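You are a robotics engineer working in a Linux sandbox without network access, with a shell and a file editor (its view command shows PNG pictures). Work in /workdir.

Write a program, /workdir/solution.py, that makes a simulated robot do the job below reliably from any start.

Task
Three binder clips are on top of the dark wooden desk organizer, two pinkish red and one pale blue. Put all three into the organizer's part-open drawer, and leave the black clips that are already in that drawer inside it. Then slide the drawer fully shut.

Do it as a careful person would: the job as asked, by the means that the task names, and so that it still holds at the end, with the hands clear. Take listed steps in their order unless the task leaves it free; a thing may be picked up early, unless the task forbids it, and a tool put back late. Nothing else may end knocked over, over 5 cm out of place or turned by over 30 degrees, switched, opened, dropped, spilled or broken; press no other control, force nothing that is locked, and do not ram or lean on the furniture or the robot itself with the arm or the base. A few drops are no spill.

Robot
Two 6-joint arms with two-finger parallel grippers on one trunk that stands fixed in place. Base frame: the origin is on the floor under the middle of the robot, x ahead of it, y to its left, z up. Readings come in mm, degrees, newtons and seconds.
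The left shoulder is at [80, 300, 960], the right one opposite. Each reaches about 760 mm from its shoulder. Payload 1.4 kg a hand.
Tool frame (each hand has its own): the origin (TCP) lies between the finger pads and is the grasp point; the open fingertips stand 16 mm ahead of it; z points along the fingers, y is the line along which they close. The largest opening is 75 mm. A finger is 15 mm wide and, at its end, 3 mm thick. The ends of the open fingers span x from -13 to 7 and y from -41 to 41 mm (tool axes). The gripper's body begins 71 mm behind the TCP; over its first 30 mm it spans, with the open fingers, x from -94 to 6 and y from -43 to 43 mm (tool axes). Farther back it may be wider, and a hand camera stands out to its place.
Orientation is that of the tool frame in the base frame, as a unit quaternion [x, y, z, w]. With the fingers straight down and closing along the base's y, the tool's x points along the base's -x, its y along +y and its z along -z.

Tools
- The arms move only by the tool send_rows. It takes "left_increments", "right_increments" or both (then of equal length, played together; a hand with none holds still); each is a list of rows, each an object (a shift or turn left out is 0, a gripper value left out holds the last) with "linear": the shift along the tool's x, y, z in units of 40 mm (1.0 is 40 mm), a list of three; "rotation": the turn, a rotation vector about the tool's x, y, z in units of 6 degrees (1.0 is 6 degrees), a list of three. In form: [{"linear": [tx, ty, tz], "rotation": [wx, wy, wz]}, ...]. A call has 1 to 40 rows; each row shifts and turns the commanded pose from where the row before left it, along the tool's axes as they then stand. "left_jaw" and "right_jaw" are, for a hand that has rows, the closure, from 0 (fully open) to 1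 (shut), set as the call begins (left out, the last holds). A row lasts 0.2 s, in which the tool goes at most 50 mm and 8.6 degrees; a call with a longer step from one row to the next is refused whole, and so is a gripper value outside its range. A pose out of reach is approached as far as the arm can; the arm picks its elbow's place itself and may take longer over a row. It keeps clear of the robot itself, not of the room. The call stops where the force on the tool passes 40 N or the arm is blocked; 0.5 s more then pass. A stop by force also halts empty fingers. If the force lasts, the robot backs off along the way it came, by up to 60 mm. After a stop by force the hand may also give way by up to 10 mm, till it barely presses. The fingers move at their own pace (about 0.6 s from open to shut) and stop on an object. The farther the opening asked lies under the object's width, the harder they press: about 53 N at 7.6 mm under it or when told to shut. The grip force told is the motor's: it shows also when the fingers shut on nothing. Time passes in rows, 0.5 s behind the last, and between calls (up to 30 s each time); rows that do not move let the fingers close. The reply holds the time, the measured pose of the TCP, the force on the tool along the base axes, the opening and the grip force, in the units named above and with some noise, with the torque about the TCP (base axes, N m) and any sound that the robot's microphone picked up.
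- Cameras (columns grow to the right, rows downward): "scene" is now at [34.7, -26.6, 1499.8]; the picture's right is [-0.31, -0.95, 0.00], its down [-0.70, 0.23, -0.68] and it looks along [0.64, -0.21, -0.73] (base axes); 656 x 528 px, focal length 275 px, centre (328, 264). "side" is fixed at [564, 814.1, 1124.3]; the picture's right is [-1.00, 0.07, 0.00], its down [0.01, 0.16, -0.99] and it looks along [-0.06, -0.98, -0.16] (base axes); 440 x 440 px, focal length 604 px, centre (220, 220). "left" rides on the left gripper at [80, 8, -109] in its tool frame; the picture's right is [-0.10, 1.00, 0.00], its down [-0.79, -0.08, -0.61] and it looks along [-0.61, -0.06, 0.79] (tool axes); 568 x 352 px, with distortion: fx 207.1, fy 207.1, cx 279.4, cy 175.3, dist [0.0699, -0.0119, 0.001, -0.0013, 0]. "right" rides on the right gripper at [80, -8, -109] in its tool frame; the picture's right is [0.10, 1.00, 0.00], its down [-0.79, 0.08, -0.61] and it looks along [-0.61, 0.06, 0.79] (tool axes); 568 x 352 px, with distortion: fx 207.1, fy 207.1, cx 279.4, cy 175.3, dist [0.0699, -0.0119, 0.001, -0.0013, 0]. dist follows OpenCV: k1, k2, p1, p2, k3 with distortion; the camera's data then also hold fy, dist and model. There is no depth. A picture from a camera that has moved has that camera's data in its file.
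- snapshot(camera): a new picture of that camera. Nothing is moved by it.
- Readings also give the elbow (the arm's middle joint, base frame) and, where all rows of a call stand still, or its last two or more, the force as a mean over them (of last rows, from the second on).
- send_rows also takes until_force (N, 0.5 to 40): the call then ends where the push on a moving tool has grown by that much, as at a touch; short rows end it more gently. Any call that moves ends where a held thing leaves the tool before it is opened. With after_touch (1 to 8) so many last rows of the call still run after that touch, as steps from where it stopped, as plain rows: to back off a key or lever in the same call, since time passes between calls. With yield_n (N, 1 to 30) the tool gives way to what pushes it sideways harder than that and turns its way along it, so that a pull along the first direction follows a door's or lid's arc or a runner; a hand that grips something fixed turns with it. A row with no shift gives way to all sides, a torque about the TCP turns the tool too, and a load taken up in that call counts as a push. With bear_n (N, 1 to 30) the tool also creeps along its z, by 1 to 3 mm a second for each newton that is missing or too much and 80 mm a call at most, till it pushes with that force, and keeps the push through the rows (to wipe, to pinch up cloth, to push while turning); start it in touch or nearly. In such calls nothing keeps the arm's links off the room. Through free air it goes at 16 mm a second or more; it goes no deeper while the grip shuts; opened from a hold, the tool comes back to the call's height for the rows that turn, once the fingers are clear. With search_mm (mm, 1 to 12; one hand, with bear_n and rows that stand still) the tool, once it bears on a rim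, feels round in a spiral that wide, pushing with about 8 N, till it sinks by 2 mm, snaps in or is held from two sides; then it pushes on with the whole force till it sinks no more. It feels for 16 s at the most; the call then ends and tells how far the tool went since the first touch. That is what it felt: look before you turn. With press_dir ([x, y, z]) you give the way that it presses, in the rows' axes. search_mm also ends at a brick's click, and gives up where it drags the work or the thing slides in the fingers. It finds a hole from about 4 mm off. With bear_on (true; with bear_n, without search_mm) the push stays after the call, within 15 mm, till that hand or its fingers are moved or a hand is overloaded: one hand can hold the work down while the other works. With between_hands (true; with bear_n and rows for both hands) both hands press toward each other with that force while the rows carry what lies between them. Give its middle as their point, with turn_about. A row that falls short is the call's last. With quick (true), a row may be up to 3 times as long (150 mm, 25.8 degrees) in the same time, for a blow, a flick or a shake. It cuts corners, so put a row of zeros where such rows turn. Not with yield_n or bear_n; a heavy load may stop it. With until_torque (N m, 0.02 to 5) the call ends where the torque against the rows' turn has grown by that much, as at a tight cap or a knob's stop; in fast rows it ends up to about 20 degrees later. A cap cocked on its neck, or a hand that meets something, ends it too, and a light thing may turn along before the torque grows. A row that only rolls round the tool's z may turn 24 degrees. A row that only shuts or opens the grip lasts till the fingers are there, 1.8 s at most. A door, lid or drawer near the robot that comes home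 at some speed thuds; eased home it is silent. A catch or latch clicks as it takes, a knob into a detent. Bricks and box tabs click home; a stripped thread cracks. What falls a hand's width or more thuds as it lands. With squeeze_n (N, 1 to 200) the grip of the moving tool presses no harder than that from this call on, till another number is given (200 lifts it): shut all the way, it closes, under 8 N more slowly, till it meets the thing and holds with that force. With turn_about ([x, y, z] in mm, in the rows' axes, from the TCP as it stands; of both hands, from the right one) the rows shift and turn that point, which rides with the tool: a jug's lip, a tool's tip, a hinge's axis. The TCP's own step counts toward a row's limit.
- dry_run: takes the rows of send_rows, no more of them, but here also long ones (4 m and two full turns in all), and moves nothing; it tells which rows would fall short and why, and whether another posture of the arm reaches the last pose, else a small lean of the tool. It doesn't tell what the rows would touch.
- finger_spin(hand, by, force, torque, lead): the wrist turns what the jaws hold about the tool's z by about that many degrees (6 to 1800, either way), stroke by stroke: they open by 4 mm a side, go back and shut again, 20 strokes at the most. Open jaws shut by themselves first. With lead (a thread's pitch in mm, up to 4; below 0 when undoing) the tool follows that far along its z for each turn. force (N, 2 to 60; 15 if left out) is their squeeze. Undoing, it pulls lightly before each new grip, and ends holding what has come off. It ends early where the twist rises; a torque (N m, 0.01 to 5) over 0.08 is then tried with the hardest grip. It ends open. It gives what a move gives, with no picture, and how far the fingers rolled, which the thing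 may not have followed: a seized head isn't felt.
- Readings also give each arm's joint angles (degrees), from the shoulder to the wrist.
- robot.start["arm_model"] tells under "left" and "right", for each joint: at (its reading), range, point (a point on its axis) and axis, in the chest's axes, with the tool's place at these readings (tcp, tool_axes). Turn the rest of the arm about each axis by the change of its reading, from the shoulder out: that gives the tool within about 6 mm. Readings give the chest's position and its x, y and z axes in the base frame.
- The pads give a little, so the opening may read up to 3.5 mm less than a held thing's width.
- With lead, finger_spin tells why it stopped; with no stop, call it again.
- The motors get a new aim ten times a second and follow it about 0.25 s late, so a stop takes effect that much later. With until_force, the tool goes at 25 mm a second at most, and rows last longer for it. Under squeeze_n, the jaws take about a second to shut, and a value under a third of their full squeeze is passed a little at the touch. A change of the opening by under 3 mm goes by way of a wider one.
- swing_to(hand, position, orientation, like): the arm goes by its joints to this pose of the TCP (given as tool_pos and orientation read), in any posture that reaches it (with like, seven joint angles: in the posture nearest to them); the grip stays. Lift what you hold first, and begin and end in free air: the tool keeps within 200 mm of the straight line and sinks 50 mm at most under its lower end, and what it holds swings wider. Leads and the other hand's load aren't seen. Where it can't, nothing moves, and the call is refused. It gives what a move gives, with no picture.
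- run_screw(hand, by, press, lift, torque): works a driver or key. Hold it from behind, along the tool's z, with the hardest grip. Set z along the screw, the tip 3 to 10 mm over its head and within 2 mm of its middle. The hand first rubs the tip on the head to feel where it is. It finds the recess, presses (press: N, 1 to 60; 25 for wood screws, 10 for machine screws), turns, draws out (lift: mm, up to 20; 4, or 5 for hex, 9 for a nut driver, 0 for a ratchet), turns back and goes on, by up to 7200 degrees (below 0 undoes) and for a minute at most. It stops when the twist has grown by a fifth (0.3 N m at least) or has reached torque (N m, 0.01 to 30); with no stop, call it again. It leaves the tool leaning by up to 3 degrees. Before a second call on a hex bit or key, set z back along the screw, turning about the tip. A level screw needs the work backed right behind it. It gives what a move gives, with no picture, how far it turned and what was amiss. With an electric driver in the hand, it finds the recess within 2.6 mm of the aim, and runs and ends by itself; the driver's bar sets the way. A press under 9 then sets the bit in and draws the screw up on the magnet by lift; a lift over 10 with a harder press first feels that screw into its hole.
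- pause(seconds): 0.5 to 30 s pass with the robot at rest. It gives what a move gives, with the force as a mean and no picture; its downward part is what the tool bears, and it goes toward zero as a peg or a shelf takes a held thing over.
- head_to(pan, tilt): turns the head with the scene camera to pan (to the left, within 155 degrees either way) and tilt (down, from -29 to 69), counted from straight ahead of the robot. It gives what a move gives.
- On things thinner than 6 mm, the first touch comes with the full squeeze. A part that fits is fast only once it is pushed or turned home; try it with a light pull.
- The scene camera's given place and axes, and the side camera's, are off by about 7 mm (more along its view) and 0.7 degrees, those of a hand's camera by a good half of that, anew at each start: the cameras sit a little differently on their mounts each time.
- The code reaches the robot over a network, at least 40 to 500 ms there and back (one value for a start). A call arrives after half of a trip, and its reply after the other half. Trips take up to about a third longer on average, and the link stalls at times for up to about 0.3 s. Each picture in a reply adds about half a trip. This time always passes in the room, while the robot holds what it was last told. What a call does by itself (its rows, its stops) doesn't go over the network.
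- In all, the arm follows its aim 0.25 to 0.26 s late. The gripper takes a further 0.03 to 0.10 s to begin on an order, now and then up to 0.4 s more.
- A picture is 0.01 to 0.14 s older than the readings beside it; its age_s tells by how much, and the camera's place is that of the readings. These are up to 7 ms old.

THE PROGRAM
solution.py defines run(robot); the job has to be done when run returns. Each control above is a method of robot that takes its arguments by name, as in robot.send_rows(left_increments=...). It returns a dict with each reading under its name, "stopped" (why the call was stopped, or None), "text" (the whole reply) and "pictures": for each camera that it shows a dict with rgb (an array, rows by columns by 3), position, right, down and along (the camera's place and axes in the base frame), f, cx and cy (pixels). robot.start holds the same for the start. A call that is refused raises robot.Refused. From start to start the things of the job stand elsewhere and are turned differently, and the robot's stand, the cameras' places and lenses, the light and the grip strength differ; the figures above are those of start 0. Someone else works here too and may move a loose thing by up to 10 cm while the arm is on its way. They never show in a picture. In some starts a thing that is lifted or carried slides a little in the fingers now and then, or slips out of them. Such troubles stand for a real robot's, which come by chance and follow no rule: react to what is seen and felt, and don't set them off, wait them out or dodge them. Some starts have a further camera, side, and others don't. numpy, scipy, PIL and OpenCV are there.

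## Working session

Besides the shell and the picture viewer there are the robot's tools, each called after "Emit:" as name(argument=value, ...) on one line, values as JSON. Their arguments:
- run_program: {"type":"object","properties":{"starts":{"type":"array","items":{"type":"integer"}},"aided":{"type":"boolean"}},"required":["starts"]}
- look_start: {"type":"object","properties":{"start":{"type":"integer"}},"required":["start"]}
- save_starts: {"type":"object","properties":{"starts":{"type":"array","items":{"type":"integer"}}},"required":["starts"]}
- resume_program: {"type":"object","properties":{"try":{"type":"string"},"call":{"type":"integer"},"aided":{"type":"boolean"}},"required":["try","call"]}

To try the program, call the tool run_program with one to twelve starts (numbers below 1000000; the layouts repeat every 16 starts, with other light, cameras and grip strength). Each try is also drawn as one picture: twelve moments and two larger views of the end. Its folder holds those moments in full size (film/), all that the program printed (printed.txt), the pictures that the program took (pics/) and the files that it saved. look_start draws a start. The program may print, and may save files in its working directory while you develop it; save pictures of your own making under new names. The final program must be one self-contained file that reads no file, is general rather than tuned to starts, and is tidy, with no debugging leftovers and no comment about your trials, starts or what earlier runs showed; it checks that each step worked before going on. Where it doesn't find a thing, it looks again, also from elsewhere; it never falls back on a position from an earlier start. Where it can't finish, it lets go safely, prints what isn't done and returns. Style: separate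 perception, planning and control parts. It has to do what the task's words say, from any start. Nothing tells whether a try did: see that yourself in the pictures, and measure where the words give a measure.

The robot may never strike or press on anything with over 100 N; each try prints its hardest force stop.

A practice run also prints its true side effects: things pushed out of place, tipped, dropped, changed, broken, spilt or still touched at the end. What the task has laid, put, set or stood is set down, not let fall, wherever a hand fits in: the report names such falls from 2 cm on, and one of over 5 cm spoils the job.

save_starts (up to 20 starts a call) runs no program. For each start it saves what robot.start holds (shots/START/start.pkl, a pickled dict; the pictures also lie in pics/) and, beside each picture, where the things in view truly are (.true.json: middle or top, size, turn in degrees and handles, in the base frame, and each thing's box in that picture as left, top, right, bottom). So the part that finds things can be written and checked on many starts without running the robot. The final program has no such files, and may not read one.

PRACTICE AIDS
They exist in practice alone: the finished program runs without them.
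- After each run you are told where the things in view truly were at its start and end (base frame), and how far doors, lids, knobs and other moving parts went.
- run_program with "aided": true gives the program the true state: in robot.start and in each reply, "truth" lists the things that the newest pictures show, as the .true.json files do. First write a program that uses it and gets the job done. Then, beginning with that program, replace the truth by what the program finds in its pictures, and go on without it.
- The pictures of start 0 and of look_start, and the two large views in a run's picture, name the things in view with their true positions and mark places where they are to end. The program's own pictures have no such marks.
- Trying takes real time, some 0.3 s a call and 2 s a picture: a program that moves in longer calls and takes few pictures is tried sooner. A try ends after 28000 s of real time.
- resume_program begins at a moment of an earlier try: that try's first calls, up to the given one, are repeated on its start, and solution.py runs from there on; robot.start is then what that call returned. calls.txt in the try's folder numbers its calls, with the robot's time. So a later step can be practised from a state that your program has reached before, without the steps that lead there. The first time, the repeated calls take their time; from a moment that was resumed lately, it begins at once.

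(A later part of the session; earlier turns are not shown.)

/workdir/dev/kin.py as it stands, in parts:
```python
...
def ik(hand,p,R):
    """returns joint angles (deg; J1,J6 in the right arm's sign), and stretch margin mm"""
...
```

View /workdir/v/a.png

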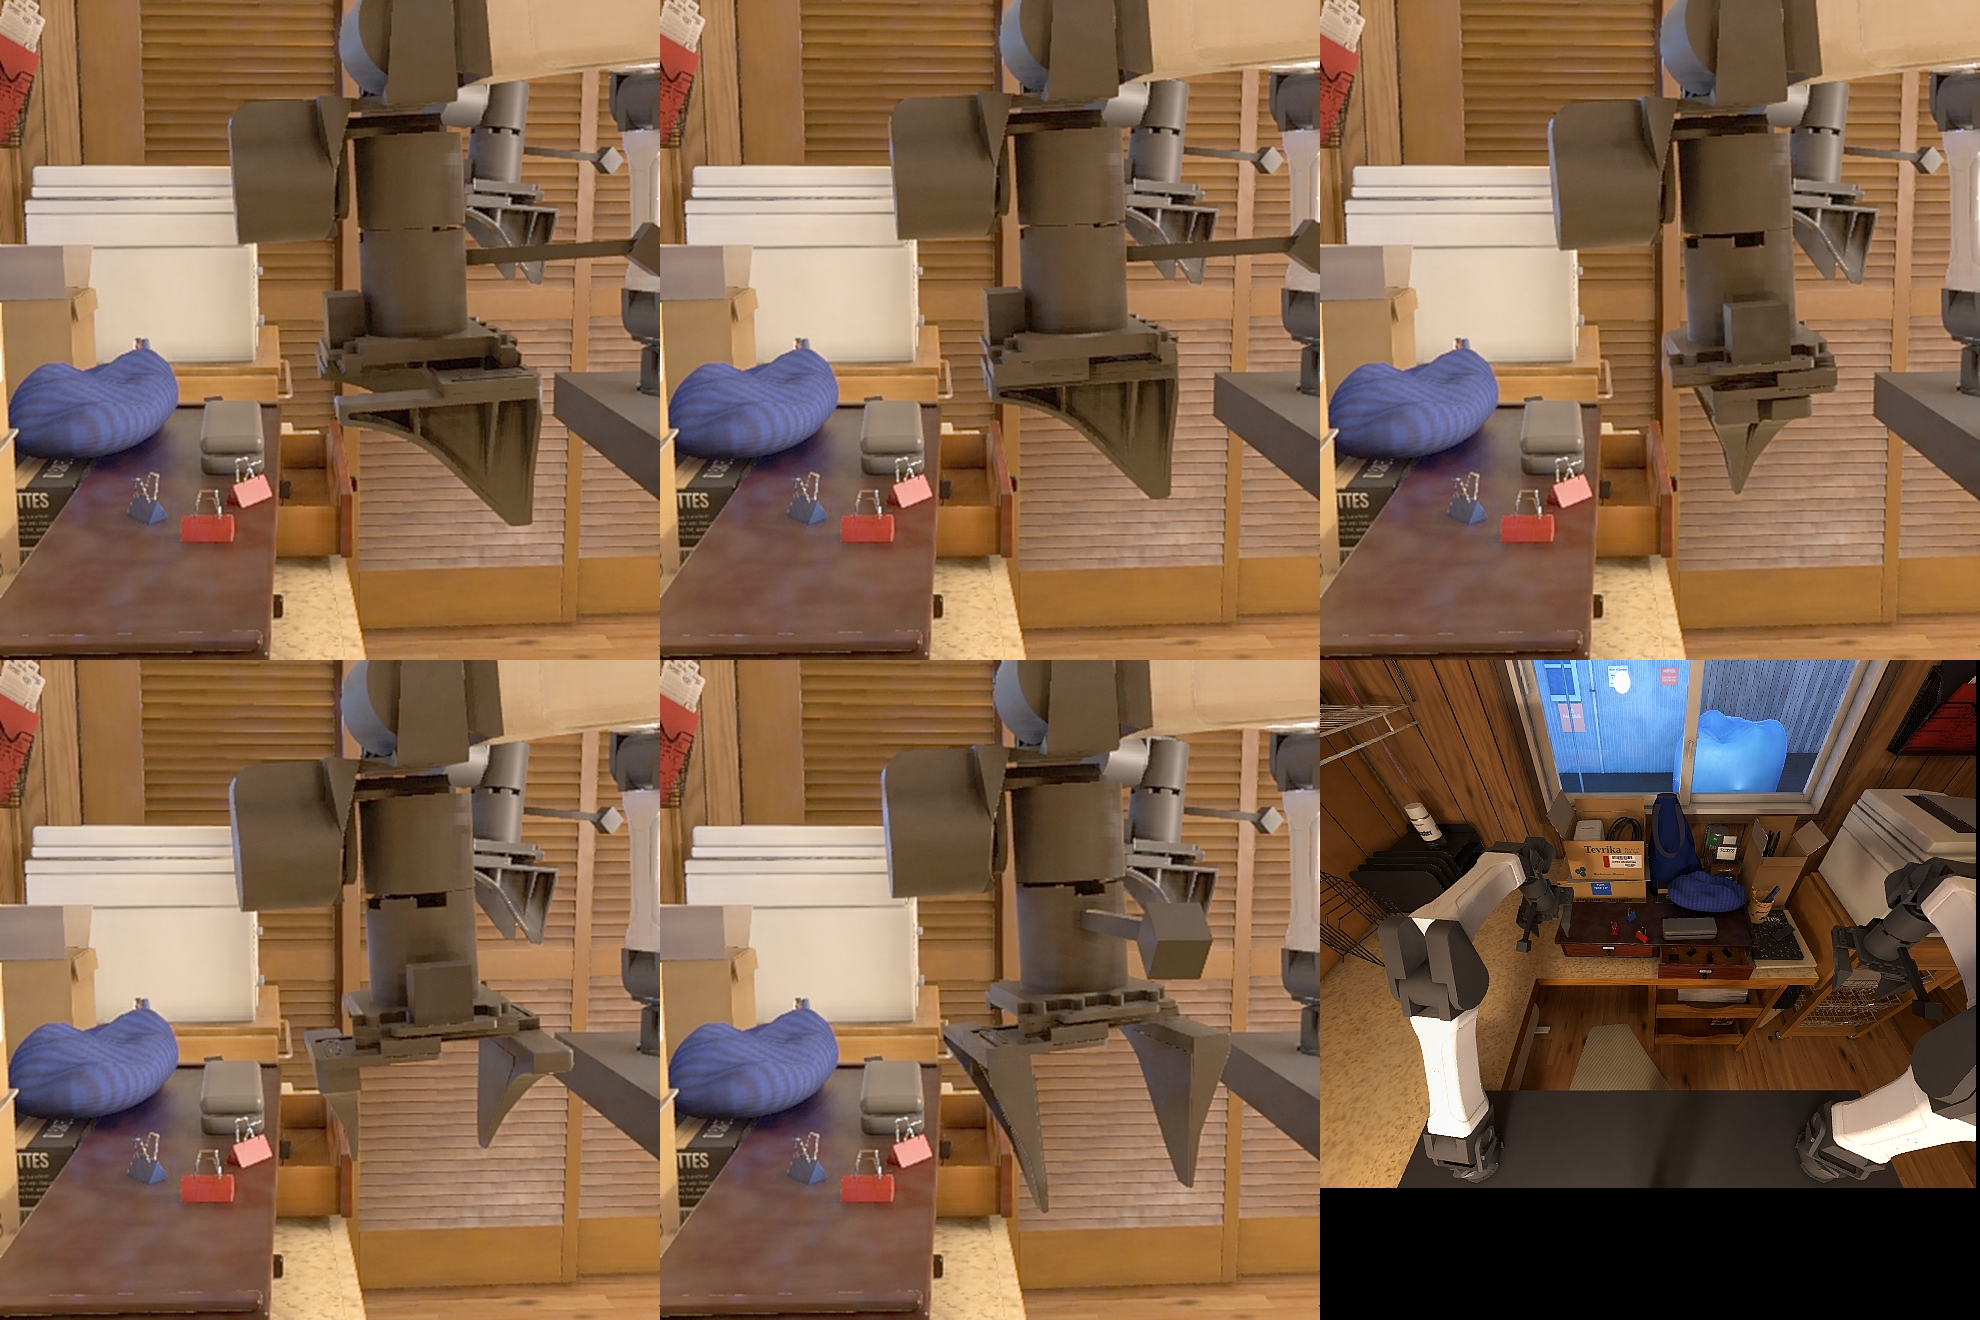

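```bash
cd /workdir; cat > dev/base.py <<'E'
import numpy as np, pickle
from scipy.spatial.transform import Rotation as Rot
def ori(yaw,tilt,side=0):
    return Rot.from_euler('ZYX',[yaw,-tilt,side],degrees=True).as_matrix()@np.diag([-1,1,-1.])
LOG=[]
class Arm:
    def __init__(s,robot,h):
        s.r=robot;s.h=h;s.take(robot.start);s.cp,s.cR=s.p.copy(),s.R.copy()
    def take(s,r):
        h=s.h;s.last=r
        s.p=np.array(r[h+'_tool_pos']);s.R=Rot.from_quat(r[h+'_orientation']).as_matrix();s.q=np.array(r[h+'_joint angles']);s.gap=r[h+'_finger_gap'];s.f=np.array(r[h+'_force'])
    def move(s,p,R,step=30,turn=6,**kw):
        p=np.array(p,float);rv=Rot.from_matrix(s.cR.T@R).as_rotvec()
        n=int(max(1,np.ceil(np.linalg.norm(p-s.cp)/step),np.ceil(np.degrees(np.linalg.norm(rv))/turn)))
        rows=[];Rc=s.cR;d=(p-s.cp)/n;dR=Rot.from_rotvec(rv/n).as_matrix()
        for i in range(n):
            rows.append({'linear':(Rc.T@d/40).tolist(),'rotation':(np.degrees(rv/n)/6).tolist()});Rc=Rc@dR
        for i in range(0,n,40):
            r=s.r.send_rows(**{s.h+'_increments':rows[i:i+40]},**kw);s.take(r)
            if r['stopped']: print('STOP',r['stopped']);break
        s.cp,s.cR=p,R
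        LOG.append(dict(kind='move',h=s.h,cp=p,cR=R,p=s.p,R=s.R,q=s.q,f=s.f,text=r['text']))
        return r
    def jaw(s,v,n=4,**kw):
        r=s.r.send_rows(**{s.h+'_increments':[{'linear':[0,0,0]}]*n,s.h+'_jaw':v},**kw);s.take(r);return r
    def snap(s,tag='',cam=None):
        s.take(s.r.send_rows(**{s.h+'_increments':[{'linear':[0,0,0]}]*2}))
        r=s.r.snapshot(camera=cam or s.h)
        LOG.append(dict(kind='pic',tag=tag,h=s.h,cam=cam or s.h,cp=s.cp,cR=s.cR,p=s.p,R=s.R,q=s.q,f=s.f,gap=s.gap,pic=r['pictures'][cam or s.h],truth=r.get('truth')))
        return r
def save(): pickle.dump(LOG,open('log.pkl','wb'))
E
cat > dev/e1.py <<'E'
def run(robot):
    T={t['name']:t for t in robot.start['truth'] if 'top' in t}
    o=np.array(T['clip drawer']['top'])-[568,-171,766]
    L=Arm(robot,'left');R=Arm(robot,'right')
    R.move(R.p+[0,0,max(0,1000-R.p[2])],R.R)
    R.move([300,-380,1000],ori(-20,10));L.move([300,420,1020],ori(20,10))
    robot.head_to(pan=float(np.degrees(np.arctan2(o[1],600))),tilt=48);L.snap('head','scene')
    for p,y,t in (([480,150,1000],0,20),([540,150,960],0,25),([560,100,940],-20,30),([600,200,950],10,40),([620,100,930],-30,45),([660,100,930],-15,52),([600,30,920],-40,45),([560,60,920],10,35),([540,200,930],-50,25),([540,200,930],30,25),([520,-40,930],-35,35),([520,-110,900],-30,40),([450,60,900],-10,20),([400,100,1000],-20,30),([480,150,1000],0,20)):
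        L.move(np.array(p,float),ori(y,t));L.snap()
    L.move([300,420,1020],ori(20,10))
    for p,y,t in (([420,-200,1000],0,20),([480,-170,940],0,20),([520,-170,900],0,25),([520,-250,890],0,30),([520,-100,890],0,30),([520,-100,900],30,20),([480,-170,880],0,40),([430,-170,840],0,45),([420,-170,800],0,60),([420,-170,900],0,40),([540,0,930],30,35),([580,30,920],40,45),([560,0,930],0,45),([480,-170,920],70,5),([480,-170,920],-60,5),([420,-200,1000],0,20)):
        R.move(np.array(p,float)+(o if p[2]<890 else 0),ori(y,t));R.snap()
    save()
E
cat dev/base.py dev/e1.py > solution.py; python3 - <<'E'
import sys; sys.path.insert(0,'dev')
from kin import *
for p,y,t in (([480,150,1000],0,20),([540,150,960],0,25),([560,100,940],-20,30),([600,200,950],10,40),([620,100,930],-30,45),([660,100,930],-15,52),([600,30,920],-40,45),([560,60,920],10,35),([540,200,930],-50,25),([540,200,930],30,25),([520,-40,930],-35,35),([520,-110,900],-30,40),([450,60,900],-10,20),([400,100,1000],-20,30)): print(round(ik('left',np.array(p),ori(y,t))[1]),end=' ')
print()
for p,y,t in (([420,-200,1000],0,20),([480,-170,940],0,20),([520,-170,900],0,25),([520,-250,890],0,30),([520,-100,890],0,30),([520,-100,900],30,20),([480,-170,880],0,40),([430,-170,840],0,45),([420,-170,800],0,60),([420,-170,900],0,40),([540,0,930],30,35),([580,30,920],40,45),([560,0,930],0,45),([480,-170,920],70,5),([480,-170,920],-60,5)): print(round(ik('right',np.array(p),ori(y,t))[1]),end=' ')
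E
```

```text
37 30 32 53 46 41 39 27 45 43 27 14 77 117 
95 76 80 121 79 40 183 260 327 222 32 30 38 37 45 
```

Emit:
run_program(starts=[0], aided=true)

```text
start 0: the program ran to its end; ended at 103 s after 100 calls; force stops 0; side effects: none; picture: runs/004_start0/film.png
truly, at the start (base frame, mm): binder clip middle [618.0, 109.0, 858.0], turned -2.0 degrees; clip drawer top [568.0, -171.0, 766.0], turned -92.0 degrees; binder clip middle [673.0, 59.0, 858.0], turned -47.0 degrees; binder clip middle [587.0, 21.0, 858.0], turned -131.0 degrees; clip drawer middle [539.0, -170.0, 782.0], slid to 80.0 (shut 0.0, open 110.0); glasses case lid middle [607.0, -127.0, 870.0], turned to -0.0 degrees (shut 0.0, open 100.0); glasses case middle [607.0, -127.0, 850.0], turned -88.0 degrees; binder clip middle [560.0, -201.0, 784.0], turned -10.0 degrees; binder clip middle [563.0, -81.0, 784.0], turned -90.0 degrees; binder clip middle [582.0, -141.0, 784.0], turned -50.0 degrees; binder clip middle [579.0, -261.0, 784.0], turned 30.0 degrees; stamp drawer middle [627.0, 128.0, 782.0], slid to 0.0 (shut 0.0, open 110.0)
truly, at the end (base frame, mm): binder clip middle [618.0, 109.0, 858.0], turned -2.0 degrees; clip drawer top [568.0, -171.0, 766.0], turned -92.0 degrees; binder clip middle [673.0, 59.0, 858.0], turned -47.0 degrees; binder clip middle [587.0, 21.0, 858.0], turned -131.0 degrees; clip drawer middle [539.0, -170.0, 782.0], slid to 80.0 (shut 0.0, open 110.0); glasses case lid middle [607.0, -127.0, 870.0], turned to -0.0 degrees (shut 0.0, open 100.0); glasses case middle [607.0, -127.0, 850.0], turned -88.0 degrees; binder clip middle [560.0, -201.0, 784.0], turned -10.0 degrees; binder clip middle [582.0, -141.0, 784.0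], turned -50.0 degrees; binder clip middle [579.0, -261.0, 784.0], turned 30.0 degrees; binder clip middle [563.0, -81.0, 784.0], turned -90.0 degrees; desk organizer middle [655.0, -23.0, 798.0], turned -92.0 degrees; knitted hat middle [762.0, -202.0, 876.0]; pencil middle [735.0, -375.0, 853.0], turned -83.0 degrees; staple remover middle [641.0, -457.0, 800.0], turned -160.0 degrees; pen middle [730.0, -408.0, 849.0], turned -107.0 degrees
truly, parts that move: clip drawer slides from 0 (shut) to 110 (open) mm: 80 at the start, 80 to 80 on the way, 80 at the end; glasses case lid turns from 0 (shut) to 100 (open) degrees: -0 at the start, -0 to -0 on the way, -0 at the end; stamp drawer slides from 0 (shut) to 110 (open) mm: 0 at the start, 0 to 0 on the way, 0 at the end; berry box wall-side flap turns from -88 (shut) to 175 (open) degrees: 22 at the start, 22 to 22 on the way, 22 at the end; writing board slides from 0 (shut) to 300 (open) mm: 0 at the start, 0 to 0 on the way, 0 at the end
```

```bash
cd /workdir; cat > dev/mont.py <<'E'
import sys,pickle,numpy as np,cv2
def mont(ims,cols,path,scale=1.0,gamma=0.75,labels=None):
    ims=[cv2.resize(np.ascontiguousarray(i),None,fx=scale,fy=scale,interpolation=cv2.INTER_AREA if scale<1 else cv2.INTER_CUBIC) if scale!=1 else i for i in ims]
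    h=max(i.shape[0] for i in ims);w=max(i.shape[1] for i in ims)
    rows=(len(ims)+cols-1)//cols;W=np.zeros((rows*h,cols*w,3),np.uint8)
    lut=(255*(np.arange(256)/255)**gamma).astype(np.uint8)
    for k,i in enumerate(ims):
        i=lut[i].copy()
        cv2.putText(i,str(labels[k] if labels else k),(4,16),0,0.55,(0,255,0),2)
        W[k//cols*h:k//cols*h+i.shape[0],k%cols*w:k%cols*w+i.shape[1]]=i
    cv2.imwrite(path,W[:,:,::-1])
def pics(run): return [e for e in pickle.load(open(f'runs/{run}/log.pkl','rb')) if e['kind']=='pic']
E
python3 - <<'E'
import sys; sys.path.insert(0,'dev')
from mont import *
P=pics('004_start0')
idx=[1,2,3,5,6,7,11,12,14,16,18,19,22,24,25]
mont([P[i]['pic']['rgb'] for i in idx],3,'v/a.png',labels=idx)
E
```

```text
(no output)
```

View /workdir/v/a.png

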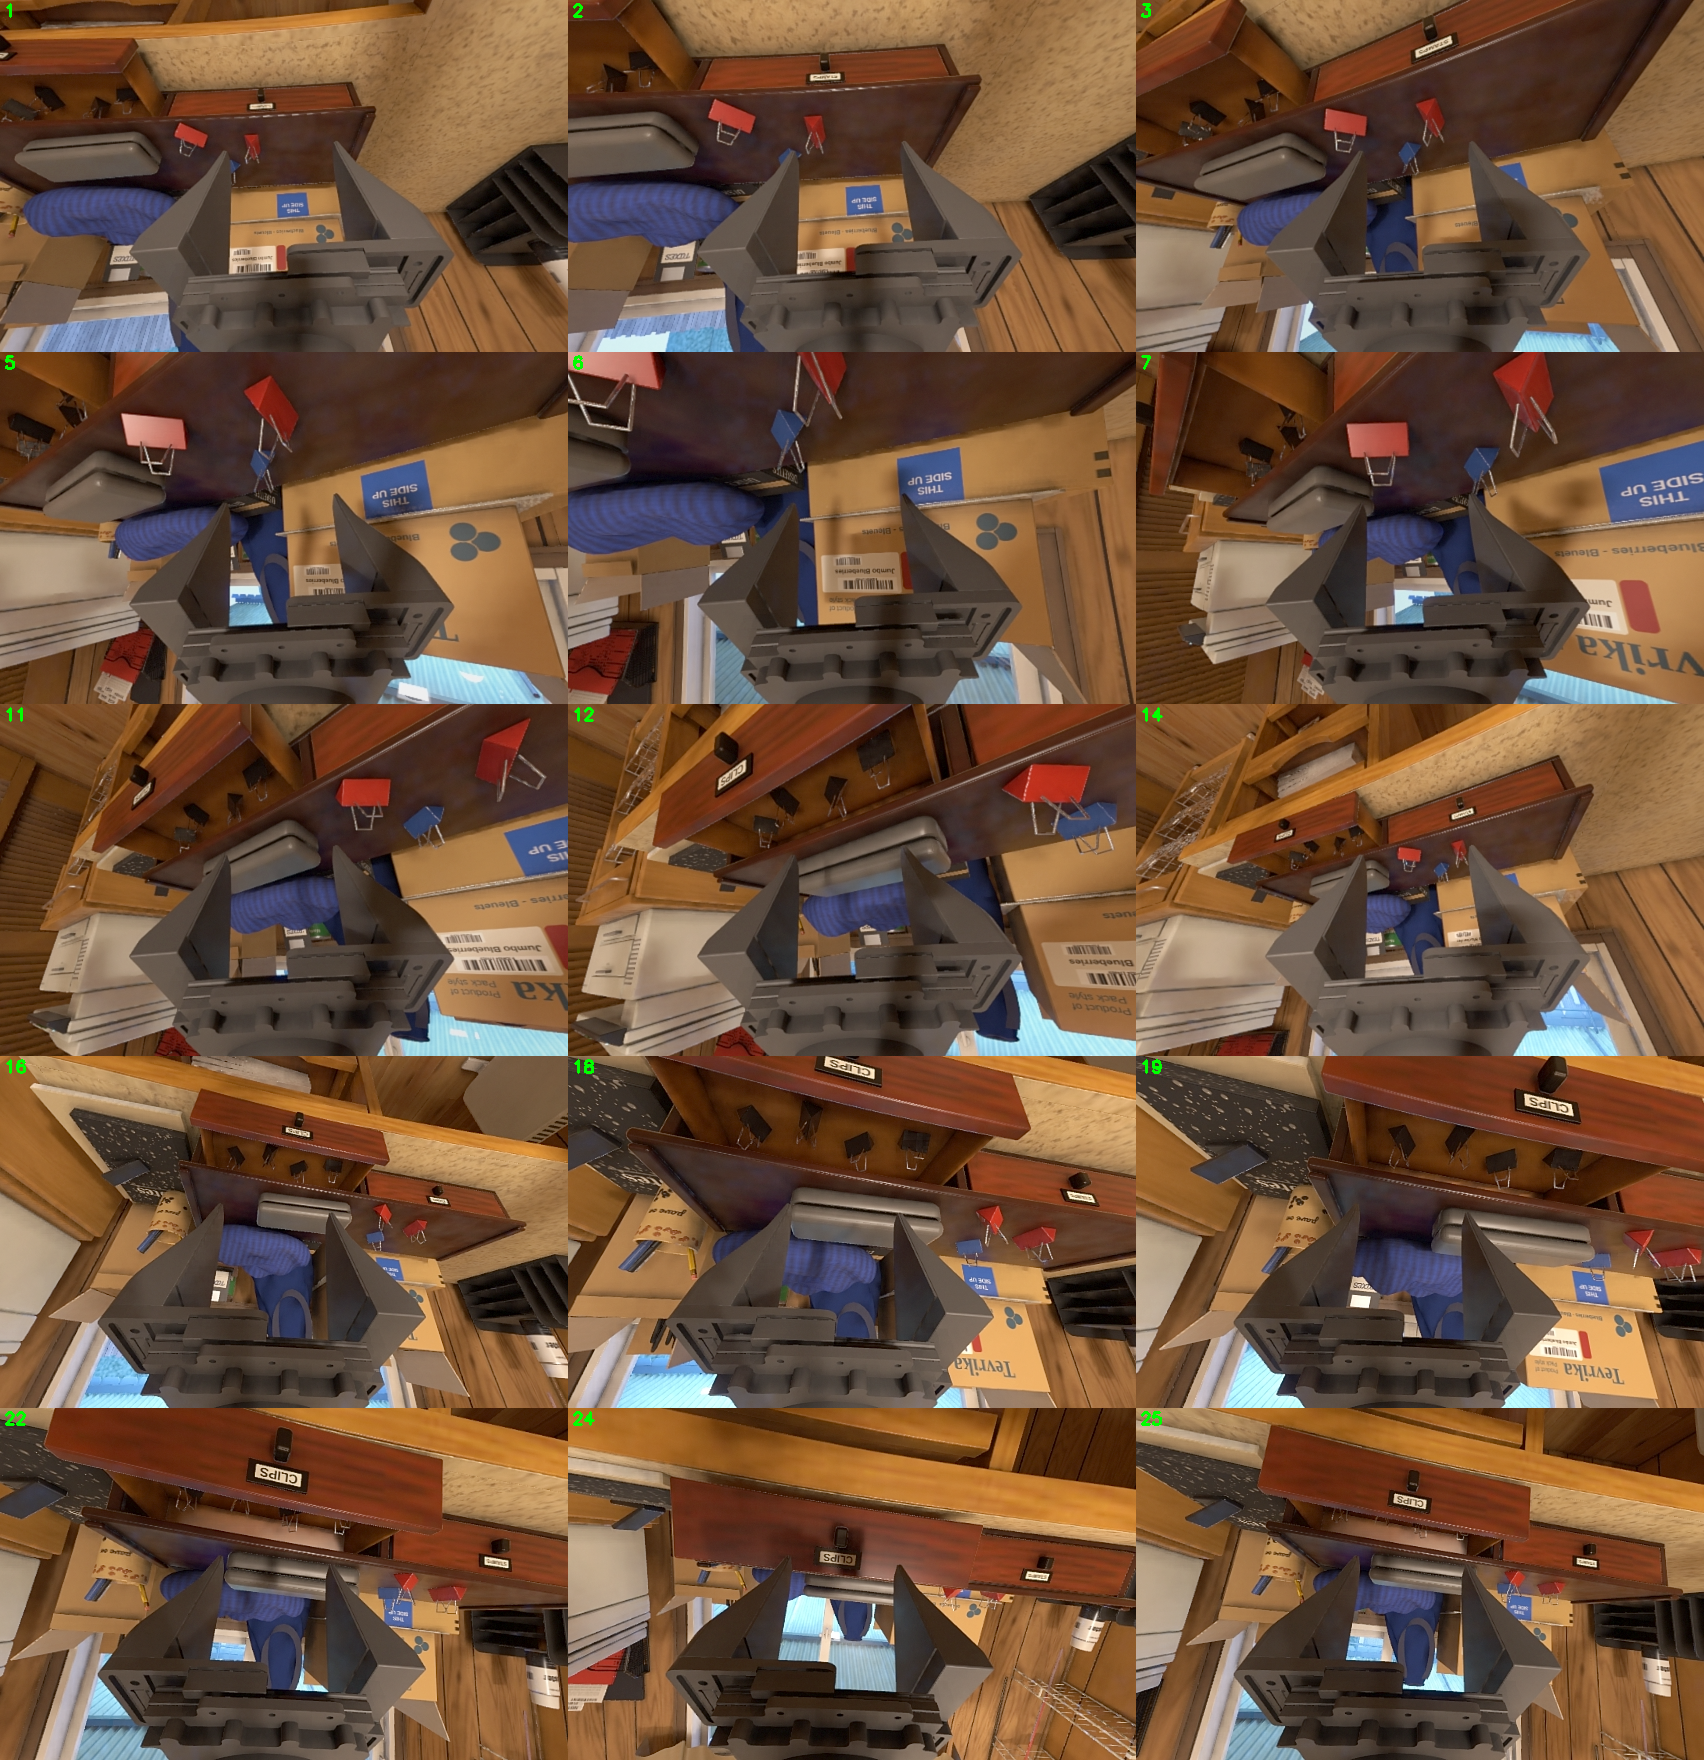

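```bash
cd /workdir; cat > dev/sfm.py <<'E'
import sys,pickle,numpy as np,cv2
from scipy.spatial.transform import Rotation as Rot
from mont import *
np.set_printoptions(precision=2,suppress=True,linewidth=170)
def Kof(p): return np.array([[p['f'],0,p['cx']],[0,p.get('fy',p['f']),p['cy']],[0,0,1.]]),np.array(p.get('dist',[0.]*5),float)
def Rof(p):
    R=np.array([p['right'],p['down'],p['along']]).T
    u,_,v=np.linalg.svd(R);return u@v
def norm(p,uv):
    K,d=Kof(p);return cv2.undistortPointsIter(np.asarray(uv,np.float64).reshape(-1,1,2),K,d,None,None,(3,30,1e-9)).reshape(-1,2)
def proj(p,R,c,X):
    K,d=Kof(p);Y=(np.atleast_2d(X)-c)@R
    x=Y[:,:2]/Y[:,2:];r2=(x**2).sum(1,keepdims=True)
    xd=x*(1+d[0]*r2+d[1]*r2*r2)+np.c_[2*d[2]*x[:,0]*x[:,1]+d[3]*(r2[:,0]+2*x[:,0]**2),d[2]*(r2[:,0]+2*x[:,1]**2)+2*d[3]*x[:,0]*x[:,1]]
    return xd*[K[0,0],K[1,1]]+K[:2,2],Y[:,2]
def gmask(h):
    m=np.full((352,568),255,np.uint8)
    poly={'left':[(230,138),(120,250),(170,352),(420,352),(462,250),(335,132),(325,150),(345,240),(238,240)],'right':[(224,138),(88,262),(140,352),(390,352),(435,258),(332,148),(320,160),(324,268),(280,245),(222,245),(232,150)]}[h]
    cv2.fillPoly(m,[np.array(poly)],0);return cv2.erode(m,np.ones((9,9),np.uint8))
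def feats(e):
    g=cv2.cvtColor(e['pic']['rgb'],cv2.COLOR_RGB2GRAY);g=(255*(g/255)**0.6).astype(np.uint8)
    s=cv2.SIFT_create(contrastThreshold=0.012,enable_precise_upscale=True)
    k,d=s.detectAndCompute(g,gmask(e['cam']) if e['cam'] in('left','right') else None)
    d=np.sqrt(d/d.sum(1,keepdims=True))
    return norm(e['pic'],np.array([p.pt for p in k])+PIX),d.astype(np.float32)
PIX=0.0
def tracks(P):
    F=[feats(e) for e in P];par={}
    def find(a):
        while par.setdefault(a,a)!=a: a=par[a]
        return a
    bf=cv2.BFMatcher()
    for i in range(len(P)):
        for j in range(i):
            m=[a for a,b in bf.knnMatch(F[i][1],F[j][1],2) if a.distance<0.72*b.distance]
            if len(m)<25: continue
            a=F[i][0][[x.queryIdx for x in m]];b=F[j][0][[x.trainIdx for x in m]]
            E,inl=cv2.findEssentialMat(a,b,np.eye(3),cv2.RANSAC,0.999,0.8/207)
            if inl is None or inl.sum()<20: continue
            for x,ok in zip(m,inl.ravel()):
                if ok: par[find((i,x.queryIdx))]=find((j,x.trainIdx))
    G={}
    for a in list(par): G.setdefault(find(a),[]).append(a)
    obs=[];n=0
    for g in G.values():
        if len(g)<3 or len({a for a,_ in g})<len(g): continue
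        for a,b in g: obs.append((a,n,*F[a][0][b]))
        n+=1
    return np.array(obs)
def skew(v):
    S=np.zeros(v.shape+(3,));S[...,0,1]=-v[...,2];S[...,0,2]=v[...,1];S[...,1,0]=v[...,2];S[...,1,2]=-v[...,0];S[...,2,0]=-v[...,1];S[...,2,1]=v[...,0];return S
def tri(R,C,ci,pi,x,n):
    d=np.einsum('nij,nj->ni',R[ci],np.c_[x,np.ones(len(x))]);d/=np.linalg.norm(d,axis=1,keepdims=True)
    M=np.eye(3)-d[:,:,None]*d[:,None,:];A=np.zeros((n,3,3));b=np.zeros((n,3))
    np.add.at(A,pi,M);np.add.at(b,pi,np.einsum('nij,nj->ni',M,C[ci]))
    pr=np.zeros((n,3));np.add.at(pr,pi,C[ci]+500*d);pr/=np.bincount(pi,minlength=n)[:,None]
    return np.linalg.solve(A+1e-3*np.eye(3),(b+1e-3*pr)[...,None])[...,0]
def ba(P,obs,R=None,C=None,sched=(20,10,5,3,2,1,1,.6,.6,.5)):
    R0=np.array([Rof(e['pic']) for e in P]);C0=np.array([e['pic']['position'] for e in P]);f=np.array([e['pic']['f'] for e in P])
    if R is None: R,C=R0.copy(),C0.copy()
    ci=obs[:,0].astype(int);pi=obs[:,1].astype(int);x=obs[:,2:];n=pi.max()+1;m=len(P)
    X=tri(R,C,ci,pi,x,n)
    for s in sched:
      for it in range(5):
        D=X[pi]-C[ci];Y=np.einsum('nji,nj->ni',R[ci],D);ok=Y[:,2]>30;z=np.maximum(Y[:,2],30)
        r=(Y[:,:2]/z[:,None]-x)*f[ci,None];w=ok/(1+(r**2).sum(1)/s**2)/s**2*4
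        Jy=np.zeros((len(x),2,3));Jy[:,0,0]=Jy[:,1,1]=1/z;Jy[:,:,2]=-Y[:,:2]/z[:,None]**2;Jy*=f[ci,None,None]
        Jx=Jy@R[ci].transpose(0,2,1);Jc=np.concatenate([-Jx,Jx@skew(D)],2)
        U=np.zeros((m,6,6));V=np.zeros((n,3,3));Wm=np.zeros((m,n,6,3));gc=np.zeros((m,6));gx=np.zeros((n,3))
        Jcw=Jc.transpose(0,2,1)*w[:,None,None];Jxw=Jx.transpose(0,2,1)*w[:,None,None]
        np.add.at(U,ci,Jcw@Jc);np.add.at(V,pi,Jxw@Jx);Wm[ci,pi]=Jcw@Jx
        np.add.at(gc,ci,(Jcw@r[...,None])[...,0]);np.add.at(gx,pi,(Jxw@r[...,None])[...,0])
        pw=np.r_[[1/10**2]*3,[1/0.06**2]*3];U+=np.diag(pw)
        gc+=pw*np.c_[C-C0,Rot.from_matrix(R@R0.transpose(0,2,1)).as_rotvec()]
        V+=np.eye(3)*(1/150**2);Vi=np.linalg.inv(V)
        WV=(Wm@Vi).transpose(0,2,1,3).reshape(6*m,3*n);Wf=Wm.transpose(0,2,1,3).reshape(6*m,3*n)
        S=-WV@Wf.T
        for k in range(m): S[6*k:6*k+6,6*k:6*k+6]+=U[k]
        dc=-np.linalg.solve(S,gc.ravel()-WV@gx.ravel())
        dx=-(Vi@(gx+(Wf.T@dc).reshape(n,3))[...,None])[...,0];dc=dc.reshape(m,6)
        C=C+dc[:,:3];R=Rot.from_rotvec(dc[:,3:]).as_matrix()@R;X=X+dx
    e=np.linalg.norm(r,axis=1);print('obs',len(e),'median',np.median(e),'per cam',np.bincount(ci[e<1],minlength=m))
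    return R,C,X,R0,C0
if __name__=='__main__':
    run=sys.argv[1];P=[e for e in pics(run) if e['cam'] in('left','right')]
    obs=tracks(P);R,C,X,R0,C0=ba(P,obs)
    pickle.dump((R,C,X,obs),open(f'runs/{run}/sfm.pkl','wb'))
    for k,e in enumerate(P):
        dR=R[k]@R0[k].T;tcp=dR@(e['p']-C0[k])+C[k]
        print(k,e['h'][0],'cmd-read',e['p']-e['cp'],np.degrees(Rot.from_matrix(e['R']@e['cR'].T).as_rotvec()),'cam',C[k]-C0[k],'rot',np.degrees(Rot.from_matrix(dR).as_rotvec()),'tcp',tcp-e['p'])
E
time python3 dev/sfm.py 004_start0
```

```text
obs 2774 median 0.1595968595803993 per cam [284 225  46  48   1   3   6  76  67  80  27   9  85 102 286 168 174 104  50 106  27 120  93  40 129  35  10  69   0   0 161]
0 l cmd-read [-1.1  0.3  3.6] [-0.79 -0.28 -0.14] cam [ 9.11 -1.78  2.56] rot [1.22 2.96 1.1 ] tcp [ 5.24  2.02 -3.35]
1 l cmd-read [-3.2 -2.6  3.2] [-0.47  0.04  0.01] cam [ 6.52 -4.56  2.22] rot [0.98 3.06 0.85] tcp [ 2.97 -1.64 -4.15]
2 l cmd-read [-1.1  2.8  4. ] [-0.08 -0.09  0.67] cam [ 4.97 -1.15  1.62] rot [1.23 3.17 1.26] tcp [ 2.78  2.6  -5.68]
3 l cmd-read [-1.6 -2.2 -7.5] [ 0.14  0.96 -0.88] cam [ 5.24 -6.81  0.16] rot [0.27 3.23 0.59] tcp [ 2.95 -5.28 -7.11]
4 l cmd-read [-0.3  2.1  5.6] [-0.28 -0.42  0.71] cam [-1.6   0.3  -4.41] rot [0.49 2.89 0.02] tcp [ -2.71   0.54 -10.73]
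5 l cmd-read [-1.   1.6  6.2] [-0.07 -0.19 -0.11] cam [  6.53   5.46 -12.39] rot [ 0.04  1.5  -1.2 ] tcp [  5.47   2.76 -15.79]
6 l cmd-read [ 0.1  1.8 -1.4] [0.1  0.16 0.81] cam [ 5.23  0.55 -6.49] rot [1.17 2.64 1.19] tcp [  5.97   3.12 -12.92]
7 l cmd-read [0.  0.7 4.5] [-0.5  -0.31 -0.31] cam [6.15 1.53 0.02] rot [1.57 2.73 0.95] tcp [ 3.72  4.88 -5.61]
8 l cmd-read [-1.1 -1.3  3. ] [ 0.09 -0.63  0.3 ] cam [ 2.99 -7.13  2.84] rot [0.81 3.33 1.14] tcp [ 0.95 -4.76 -2.63]
9 l cmd-read [ 0.4 -0.2  3.5] [-0.55 -0.37 -0.34] cam [10.13 -4.08  1.85] rot [0.96 3.02 1.13] tcp [ 5.55 -0.86 -2.84]
10 l cmd-read [1.7 1.4 5.5] [-0.63 -0.65  0.71] cam [2.79 3.8  0.75] rot [2.44 2.95 1.37] tcp [ 2.28  8.2  -7.79]
11 l cmd-read [-0.5  1.2  6.5] [-0.46 -0.24 -0.13] cam [ 2.07  6.75 -0.43] rot [2.85 2.96 1.11] tcp [ 1.61 10.66 -9.66]
12 l cmd-read [ 1.1 -2.6 -4.6] [ 0.3  -0.28 -0.43] cam [8.55 0.24 3.04] rot [2.28 2.68 0.8 ] tcp [ 5.25  4.86 -3.03]
13 l cmd-read [ 1.  -2.2 -2.6] [0.02 0.01 0.34] cam [8.05 0.98 0.71] rot [1.79 2.71 0.83] tcp [ 5.99  4.43 -6.14]
14 l cmd-read [-1.1 -2.2  2.7] [-0.48 -0.62 -0.55] cam [ 8.24 -2.99  2.77] rot [1.24 2.93 0.82] tcp [ 4.44  0.28 -3.11]
15 r cmd-read [-3.2 -2.5 -0.1] [0.07 0.55 0.25] cam [-7.84  1.52 -3.03] rot [-0.84 -4.04  3.71] tcp [-3.45  7.9   4.9 ]
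16 r cmd-read [-3.8 -2.4  0.8] [0.21 0.42 0.15] cam [-7.64 -0.35 -2.96] rot [-0.78 -3.98  3.64] tcp [-3.32  5.98  4.88]
17 r cmd-read [-0.6  3.8  4.7] [ 0.67 -0.18  0.15] cam [-8.   -0.19 -1.58] rot [-1.2  -4.03  3.78] tcp [-4.5   6.55  6.73]
18 r cmd-read [-0.7  1.3 -4.4] [ 0.03  0.82 -0.11] cam [-8.35 -1.41  0.46] rot [-2.23 -4.    3.59] tcp [-5.35  4.41  8.82]
19 r cmd-read [-0.3  0.1  2.4] [ 0.58 -0.16  0.51] cam [-6.31 -0.09 -0.89] rot [-1.23 -3.67  3.41] tcp [-3.83  6.32  6.9 ]
20 r cmd-read [-1.1  1.6  3.2] [ 0.16 -0.34 -0.32] cam [-4.42  0.82 -1.88] rot [-0.53 -4.82  3.84] tcp [-2.85  6.58  5.55]
21 r cmd-read [ 0.3  2.  -3. ] [-0.24  0.59  0.65] cam [-7.03  1.47  1.69] rot [-2.19 -3.84  3.18] tcp [-5.7   7.69 10.1 ]
22 r cmd-read [ 0.  -0.6 -2.6] [-0.28  0.69  0.38] cam [-5.87  1.81  3.24] rot [-2.31 -3.74  2.59] tcp [-5.19  7.17 11.57]
23 r cmd-read [2.4 0.4 2.7] [ 0.82 -0.16 -0.05] cam [-5.68  1.91  6.52] rot [-2.92 -3.68  1.46] tcp [-7.16  6.34 14.68]
24 r cmd-read [-2.7 -1.4 -5.5] [-0.52  0.74  0.42] cam [-6.8   3.58  1.28] rot [-1.98 -3.76  3.17] tcp [-5.45  9.86  9.59]
25 r cmd-read [ 0.3 -2.7  5.3] [ 0.28 -0.45 -0.43] cam [-2.82 -0.09  0.63] rot [-1.4  -5.05  2.87] tcp [-3.03  4.41  8.43]
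26 r cmd-read [-3.7  0.2  5.1] [ 0.14  0.39 -0.  ] cam [-1.22 -0.93  3.89] rot [-1.64 -5.68  2.88] tcp [-4.2   3.42 10.77]
27 r cmd-read [ 0.9 -1.1 -3.2] [-0.07 -0.03  0.47] cam [-5.5  -0.64  0.74] rot [-1.92 -3.07  2.55] tcp [-5.07  4.78  7.58]
28 r cmd-read [0.5 2.1 3.4] [ 0.19 -0.46 -0.15] cam [0. 0. 0.] rot [0. 0. 0.] tcp [0. 0. 0.]
29 r cmd-read [ 0.1  2.4 -4.3] [-0.07  0.42  0.44] cam [0. 0. 0.] rot [0. 0. 0.] tcp [0. 0. 0.]
30 r cmd-read [ 1.3 -1.  -1.7] [-0.33  0.19 -0.76] cam [-7.77  1.63 -2.91] rot [-0.85 -3.94  3.58] tcp [-3.35  7.76  4.89]
real	0m19.257s
user	0m22.980s
sys	0m2.650s
```

```bash
cd /workdir; python3 - <<'E'
import sys; sys.path.insert(0,'dev')
from mont import *
P=pics('004_start0')
def c(i,x0,y0,x1,y1): return P[i]['pic']['rgb'][y0:y1,x0:x1][::-1,::-1]
mont([c(2,0,0,568,180),c(12,0,0,568,180),c(18,0,0,568,180)],1,'v/a.png',scale=3,gamma=0.6,labels=[2,12,18])
E
```

```text
(no output)
```

View /workdir/v/a.png

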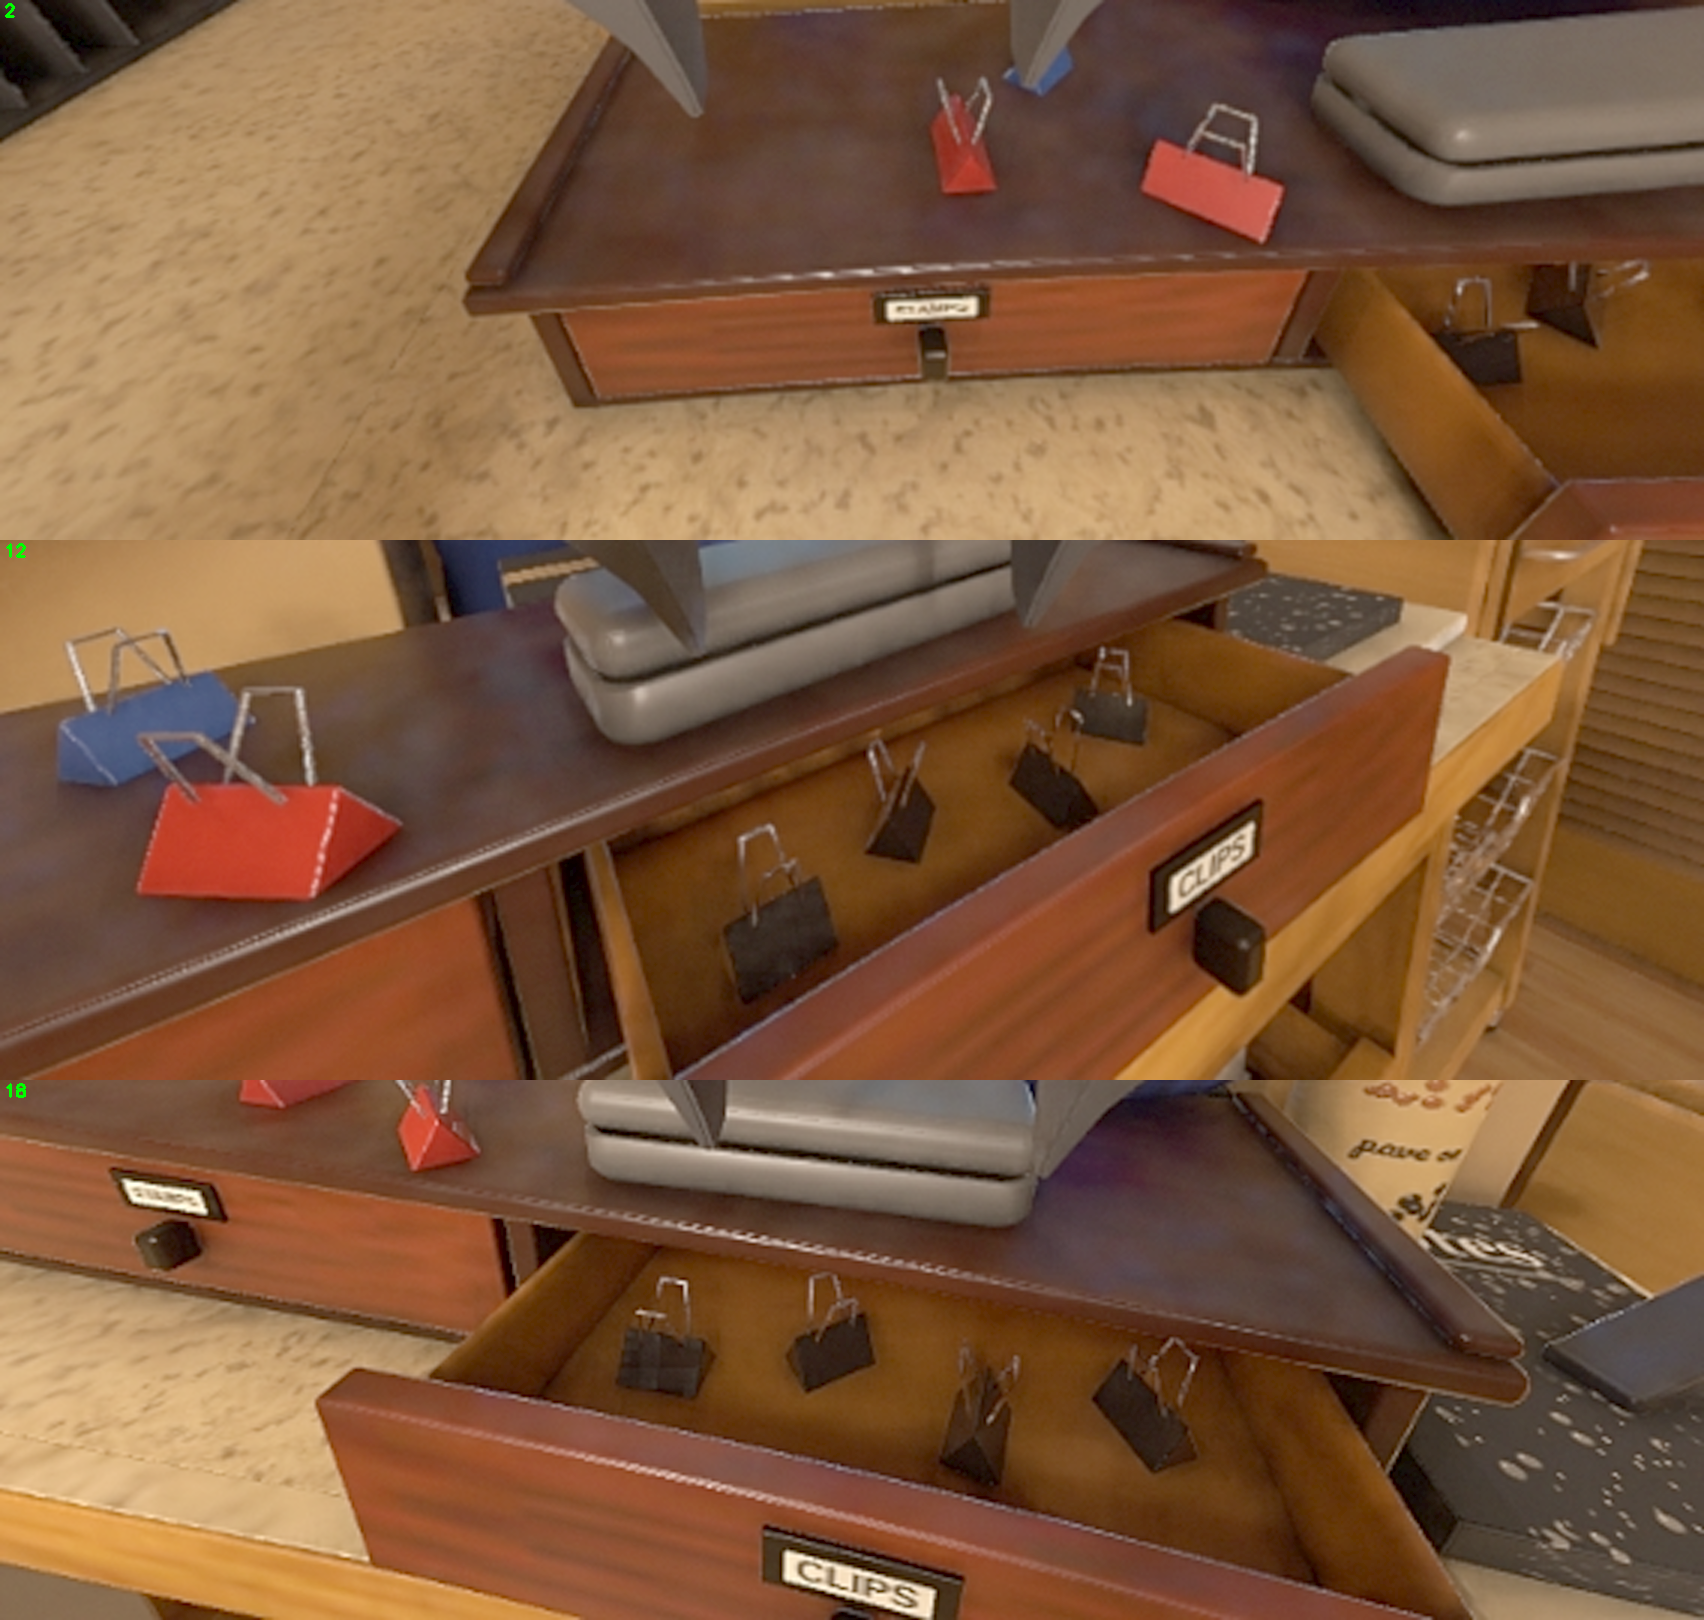

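```bash
cd /workdir; cat > dev/anchor.py <<'E'
import sys; sys.path.insert(0,'dev')
from sfm import *
from scipy.optimize import least_squares
run='004_start0'
P=[e for e in pics(run) if e['cam'] in('left','right')]
R,C,X,obs=pickle.load(open(f'runs/{run}/sfm.pkl','rb'))
cnt=np.bincount(obs[:,1].astype(int))
good=[0,1,2,3,7,8,9,10,12,13,14,15,16,17,18,19,20,21,22,23,24,25,27,30]
# known points: box centres of things with truth boxes, in well reconstructed views
rows=[]
for k in good:
    for t in P[k]['truth']:
        if t['name']=='binder clip' and 'box' in t:
            b=np.array(t['box'],float)
            if b.min()<2 or b[2]>565 or b[3]>138 : continue
            L=t['size'][0]/2;a=np.radians(t['yaw']);c=np.array(t['centre'])
            M=np.array([[np.cos(a),-np.sin(a),0],[np.sin(a),np.cos(a),0],[0,0,1]])
            pts=np.array([[s*L,w*9.5,-18] for s in(1,-1) for w in (1,-1)]+[[s*L,0,0] for s in (1,-1)]+[[s*5,w*10,17.5] for s in(1,-1) for w in (1,-1)])@M.T+c
            rows.append((k,pts,b))
desk=(abs(X[:,2]-750)<25)&(cnt>=4)&(X[:,1]>0)&(X[:,0]>300)&(X[:,0]<900)&(X[:,1]<600)
print(len(rows),desk.sum())
c0=np.array([600,0,800.])
def T(x): 
    Q=Rot.from_rotvec(x[3:6]).as_matrix();return Q,lambda p:(p-c0)@Q.T*(1+x[6])+c0+x[:3]
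def res(x):
    Q,f=T(x);o=[]
    for k,pts,b in rows:
        uv,_=proj(P[k]['pic'],Q@R[k],f(C[k]),pts);o+=list(np.r_[uv.min(0),uv.max(0)]+0.0-b)
    return np.r_[o,(f(X[desk])[:,2]-750)*0.5]
s=least_squares(res,np.zeros(7),x_scale=[1,1,1,.002,.002,.002,.002])
s=least_squares(res,s.x,loss='cauchy',f_scale=1,x_scale=[1,1,1,.002,.002,.002,.002])
print(s.x[:3],np.degrees(s.x[3:6]),s.x[6],np.median(abs(s.fun)),np.median(s.fun[:4*len(rows)].reshape(-1,4),0))
Q,f=T(s.x)
a=np.radians(-1.6);O=np.array([[np.cos(a),-np.sin(a),0],[np.sin(a),np.cos(a),0],[0,0,1]]);oc=np.array([655,-23,840.])
Ro=O.T@Q@R;Co=(f(C)-oc)@O;Xo=(f(X)-oc)@O
pickle.dump((Ro,Co,Xo,good),open(f'runs/{run}/anch.pkl','wb'))
def ortho(k,o,a,b,na,nb,s):
    I,J=np.meshgrid(np.arange(na*s)/s,np.arange(nb*s)/s);W=np.array(o)+I[...,None]*np.array(a)+J[...,None]*np.array(b)
    uv,z=proj(P[k]['pic'],Ro[k],Co[k],W.reshape(-1,3));uv[z<10]=-9
    uv=uv.reshape(I.shape+(2,)).astype(np.float32);return cv2.remap(P[k]['pic']['rgb'],uv[...,0],uv[...,1],cv2.INTER_CUBIC)
if __name__=='__main__':
    ims=[]
    for k,u in ((12,-85),(24,-85),(21,-165),(23,-165)):
        im=ortho(k,[u,340,15],[0,-1,0],[0,0,-1],680,115,2.5)
        for v in range(-300,301,50): cv2.line(im,(int((340-v)*2.5),0),(int((340-v)*2.5),8),(0,255,0),1)
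        for z in range(0,-100,-10): cv2.line(im,(0,int((15-z)*2.5)),(12,int((15-z)*2.5)),(0,255,0),1)
        ims.append(im)
    mont(ims,1,'v/a.png',gamma=.6)
    lab=(abs(Xo[:,2]+35)<20)&(abs(abs(Xo[:,1])-150)<25)&(Xo[:,0]<-60)&(Xo[:,0]>-200)&(cnt>=5)
    print(Xo[lab])
E
python3 dev/anchor.py
```

```text
0 152
[  0. 512. -50.] [-0.2   0.23 -7.07] -1.0000000000000004 0.0 [nan nan nan nan]
[]
numpy/_core/fromnumeric.py:3860: RuntimeWarning: Mean of empty slice.
  return _methods._mean(a, axis=axis, dtype=dtype,
numpy/_core/_methods.py:136: RuntimeWarning: invalid value encountered in divide
  ret = um.true_divide(
```

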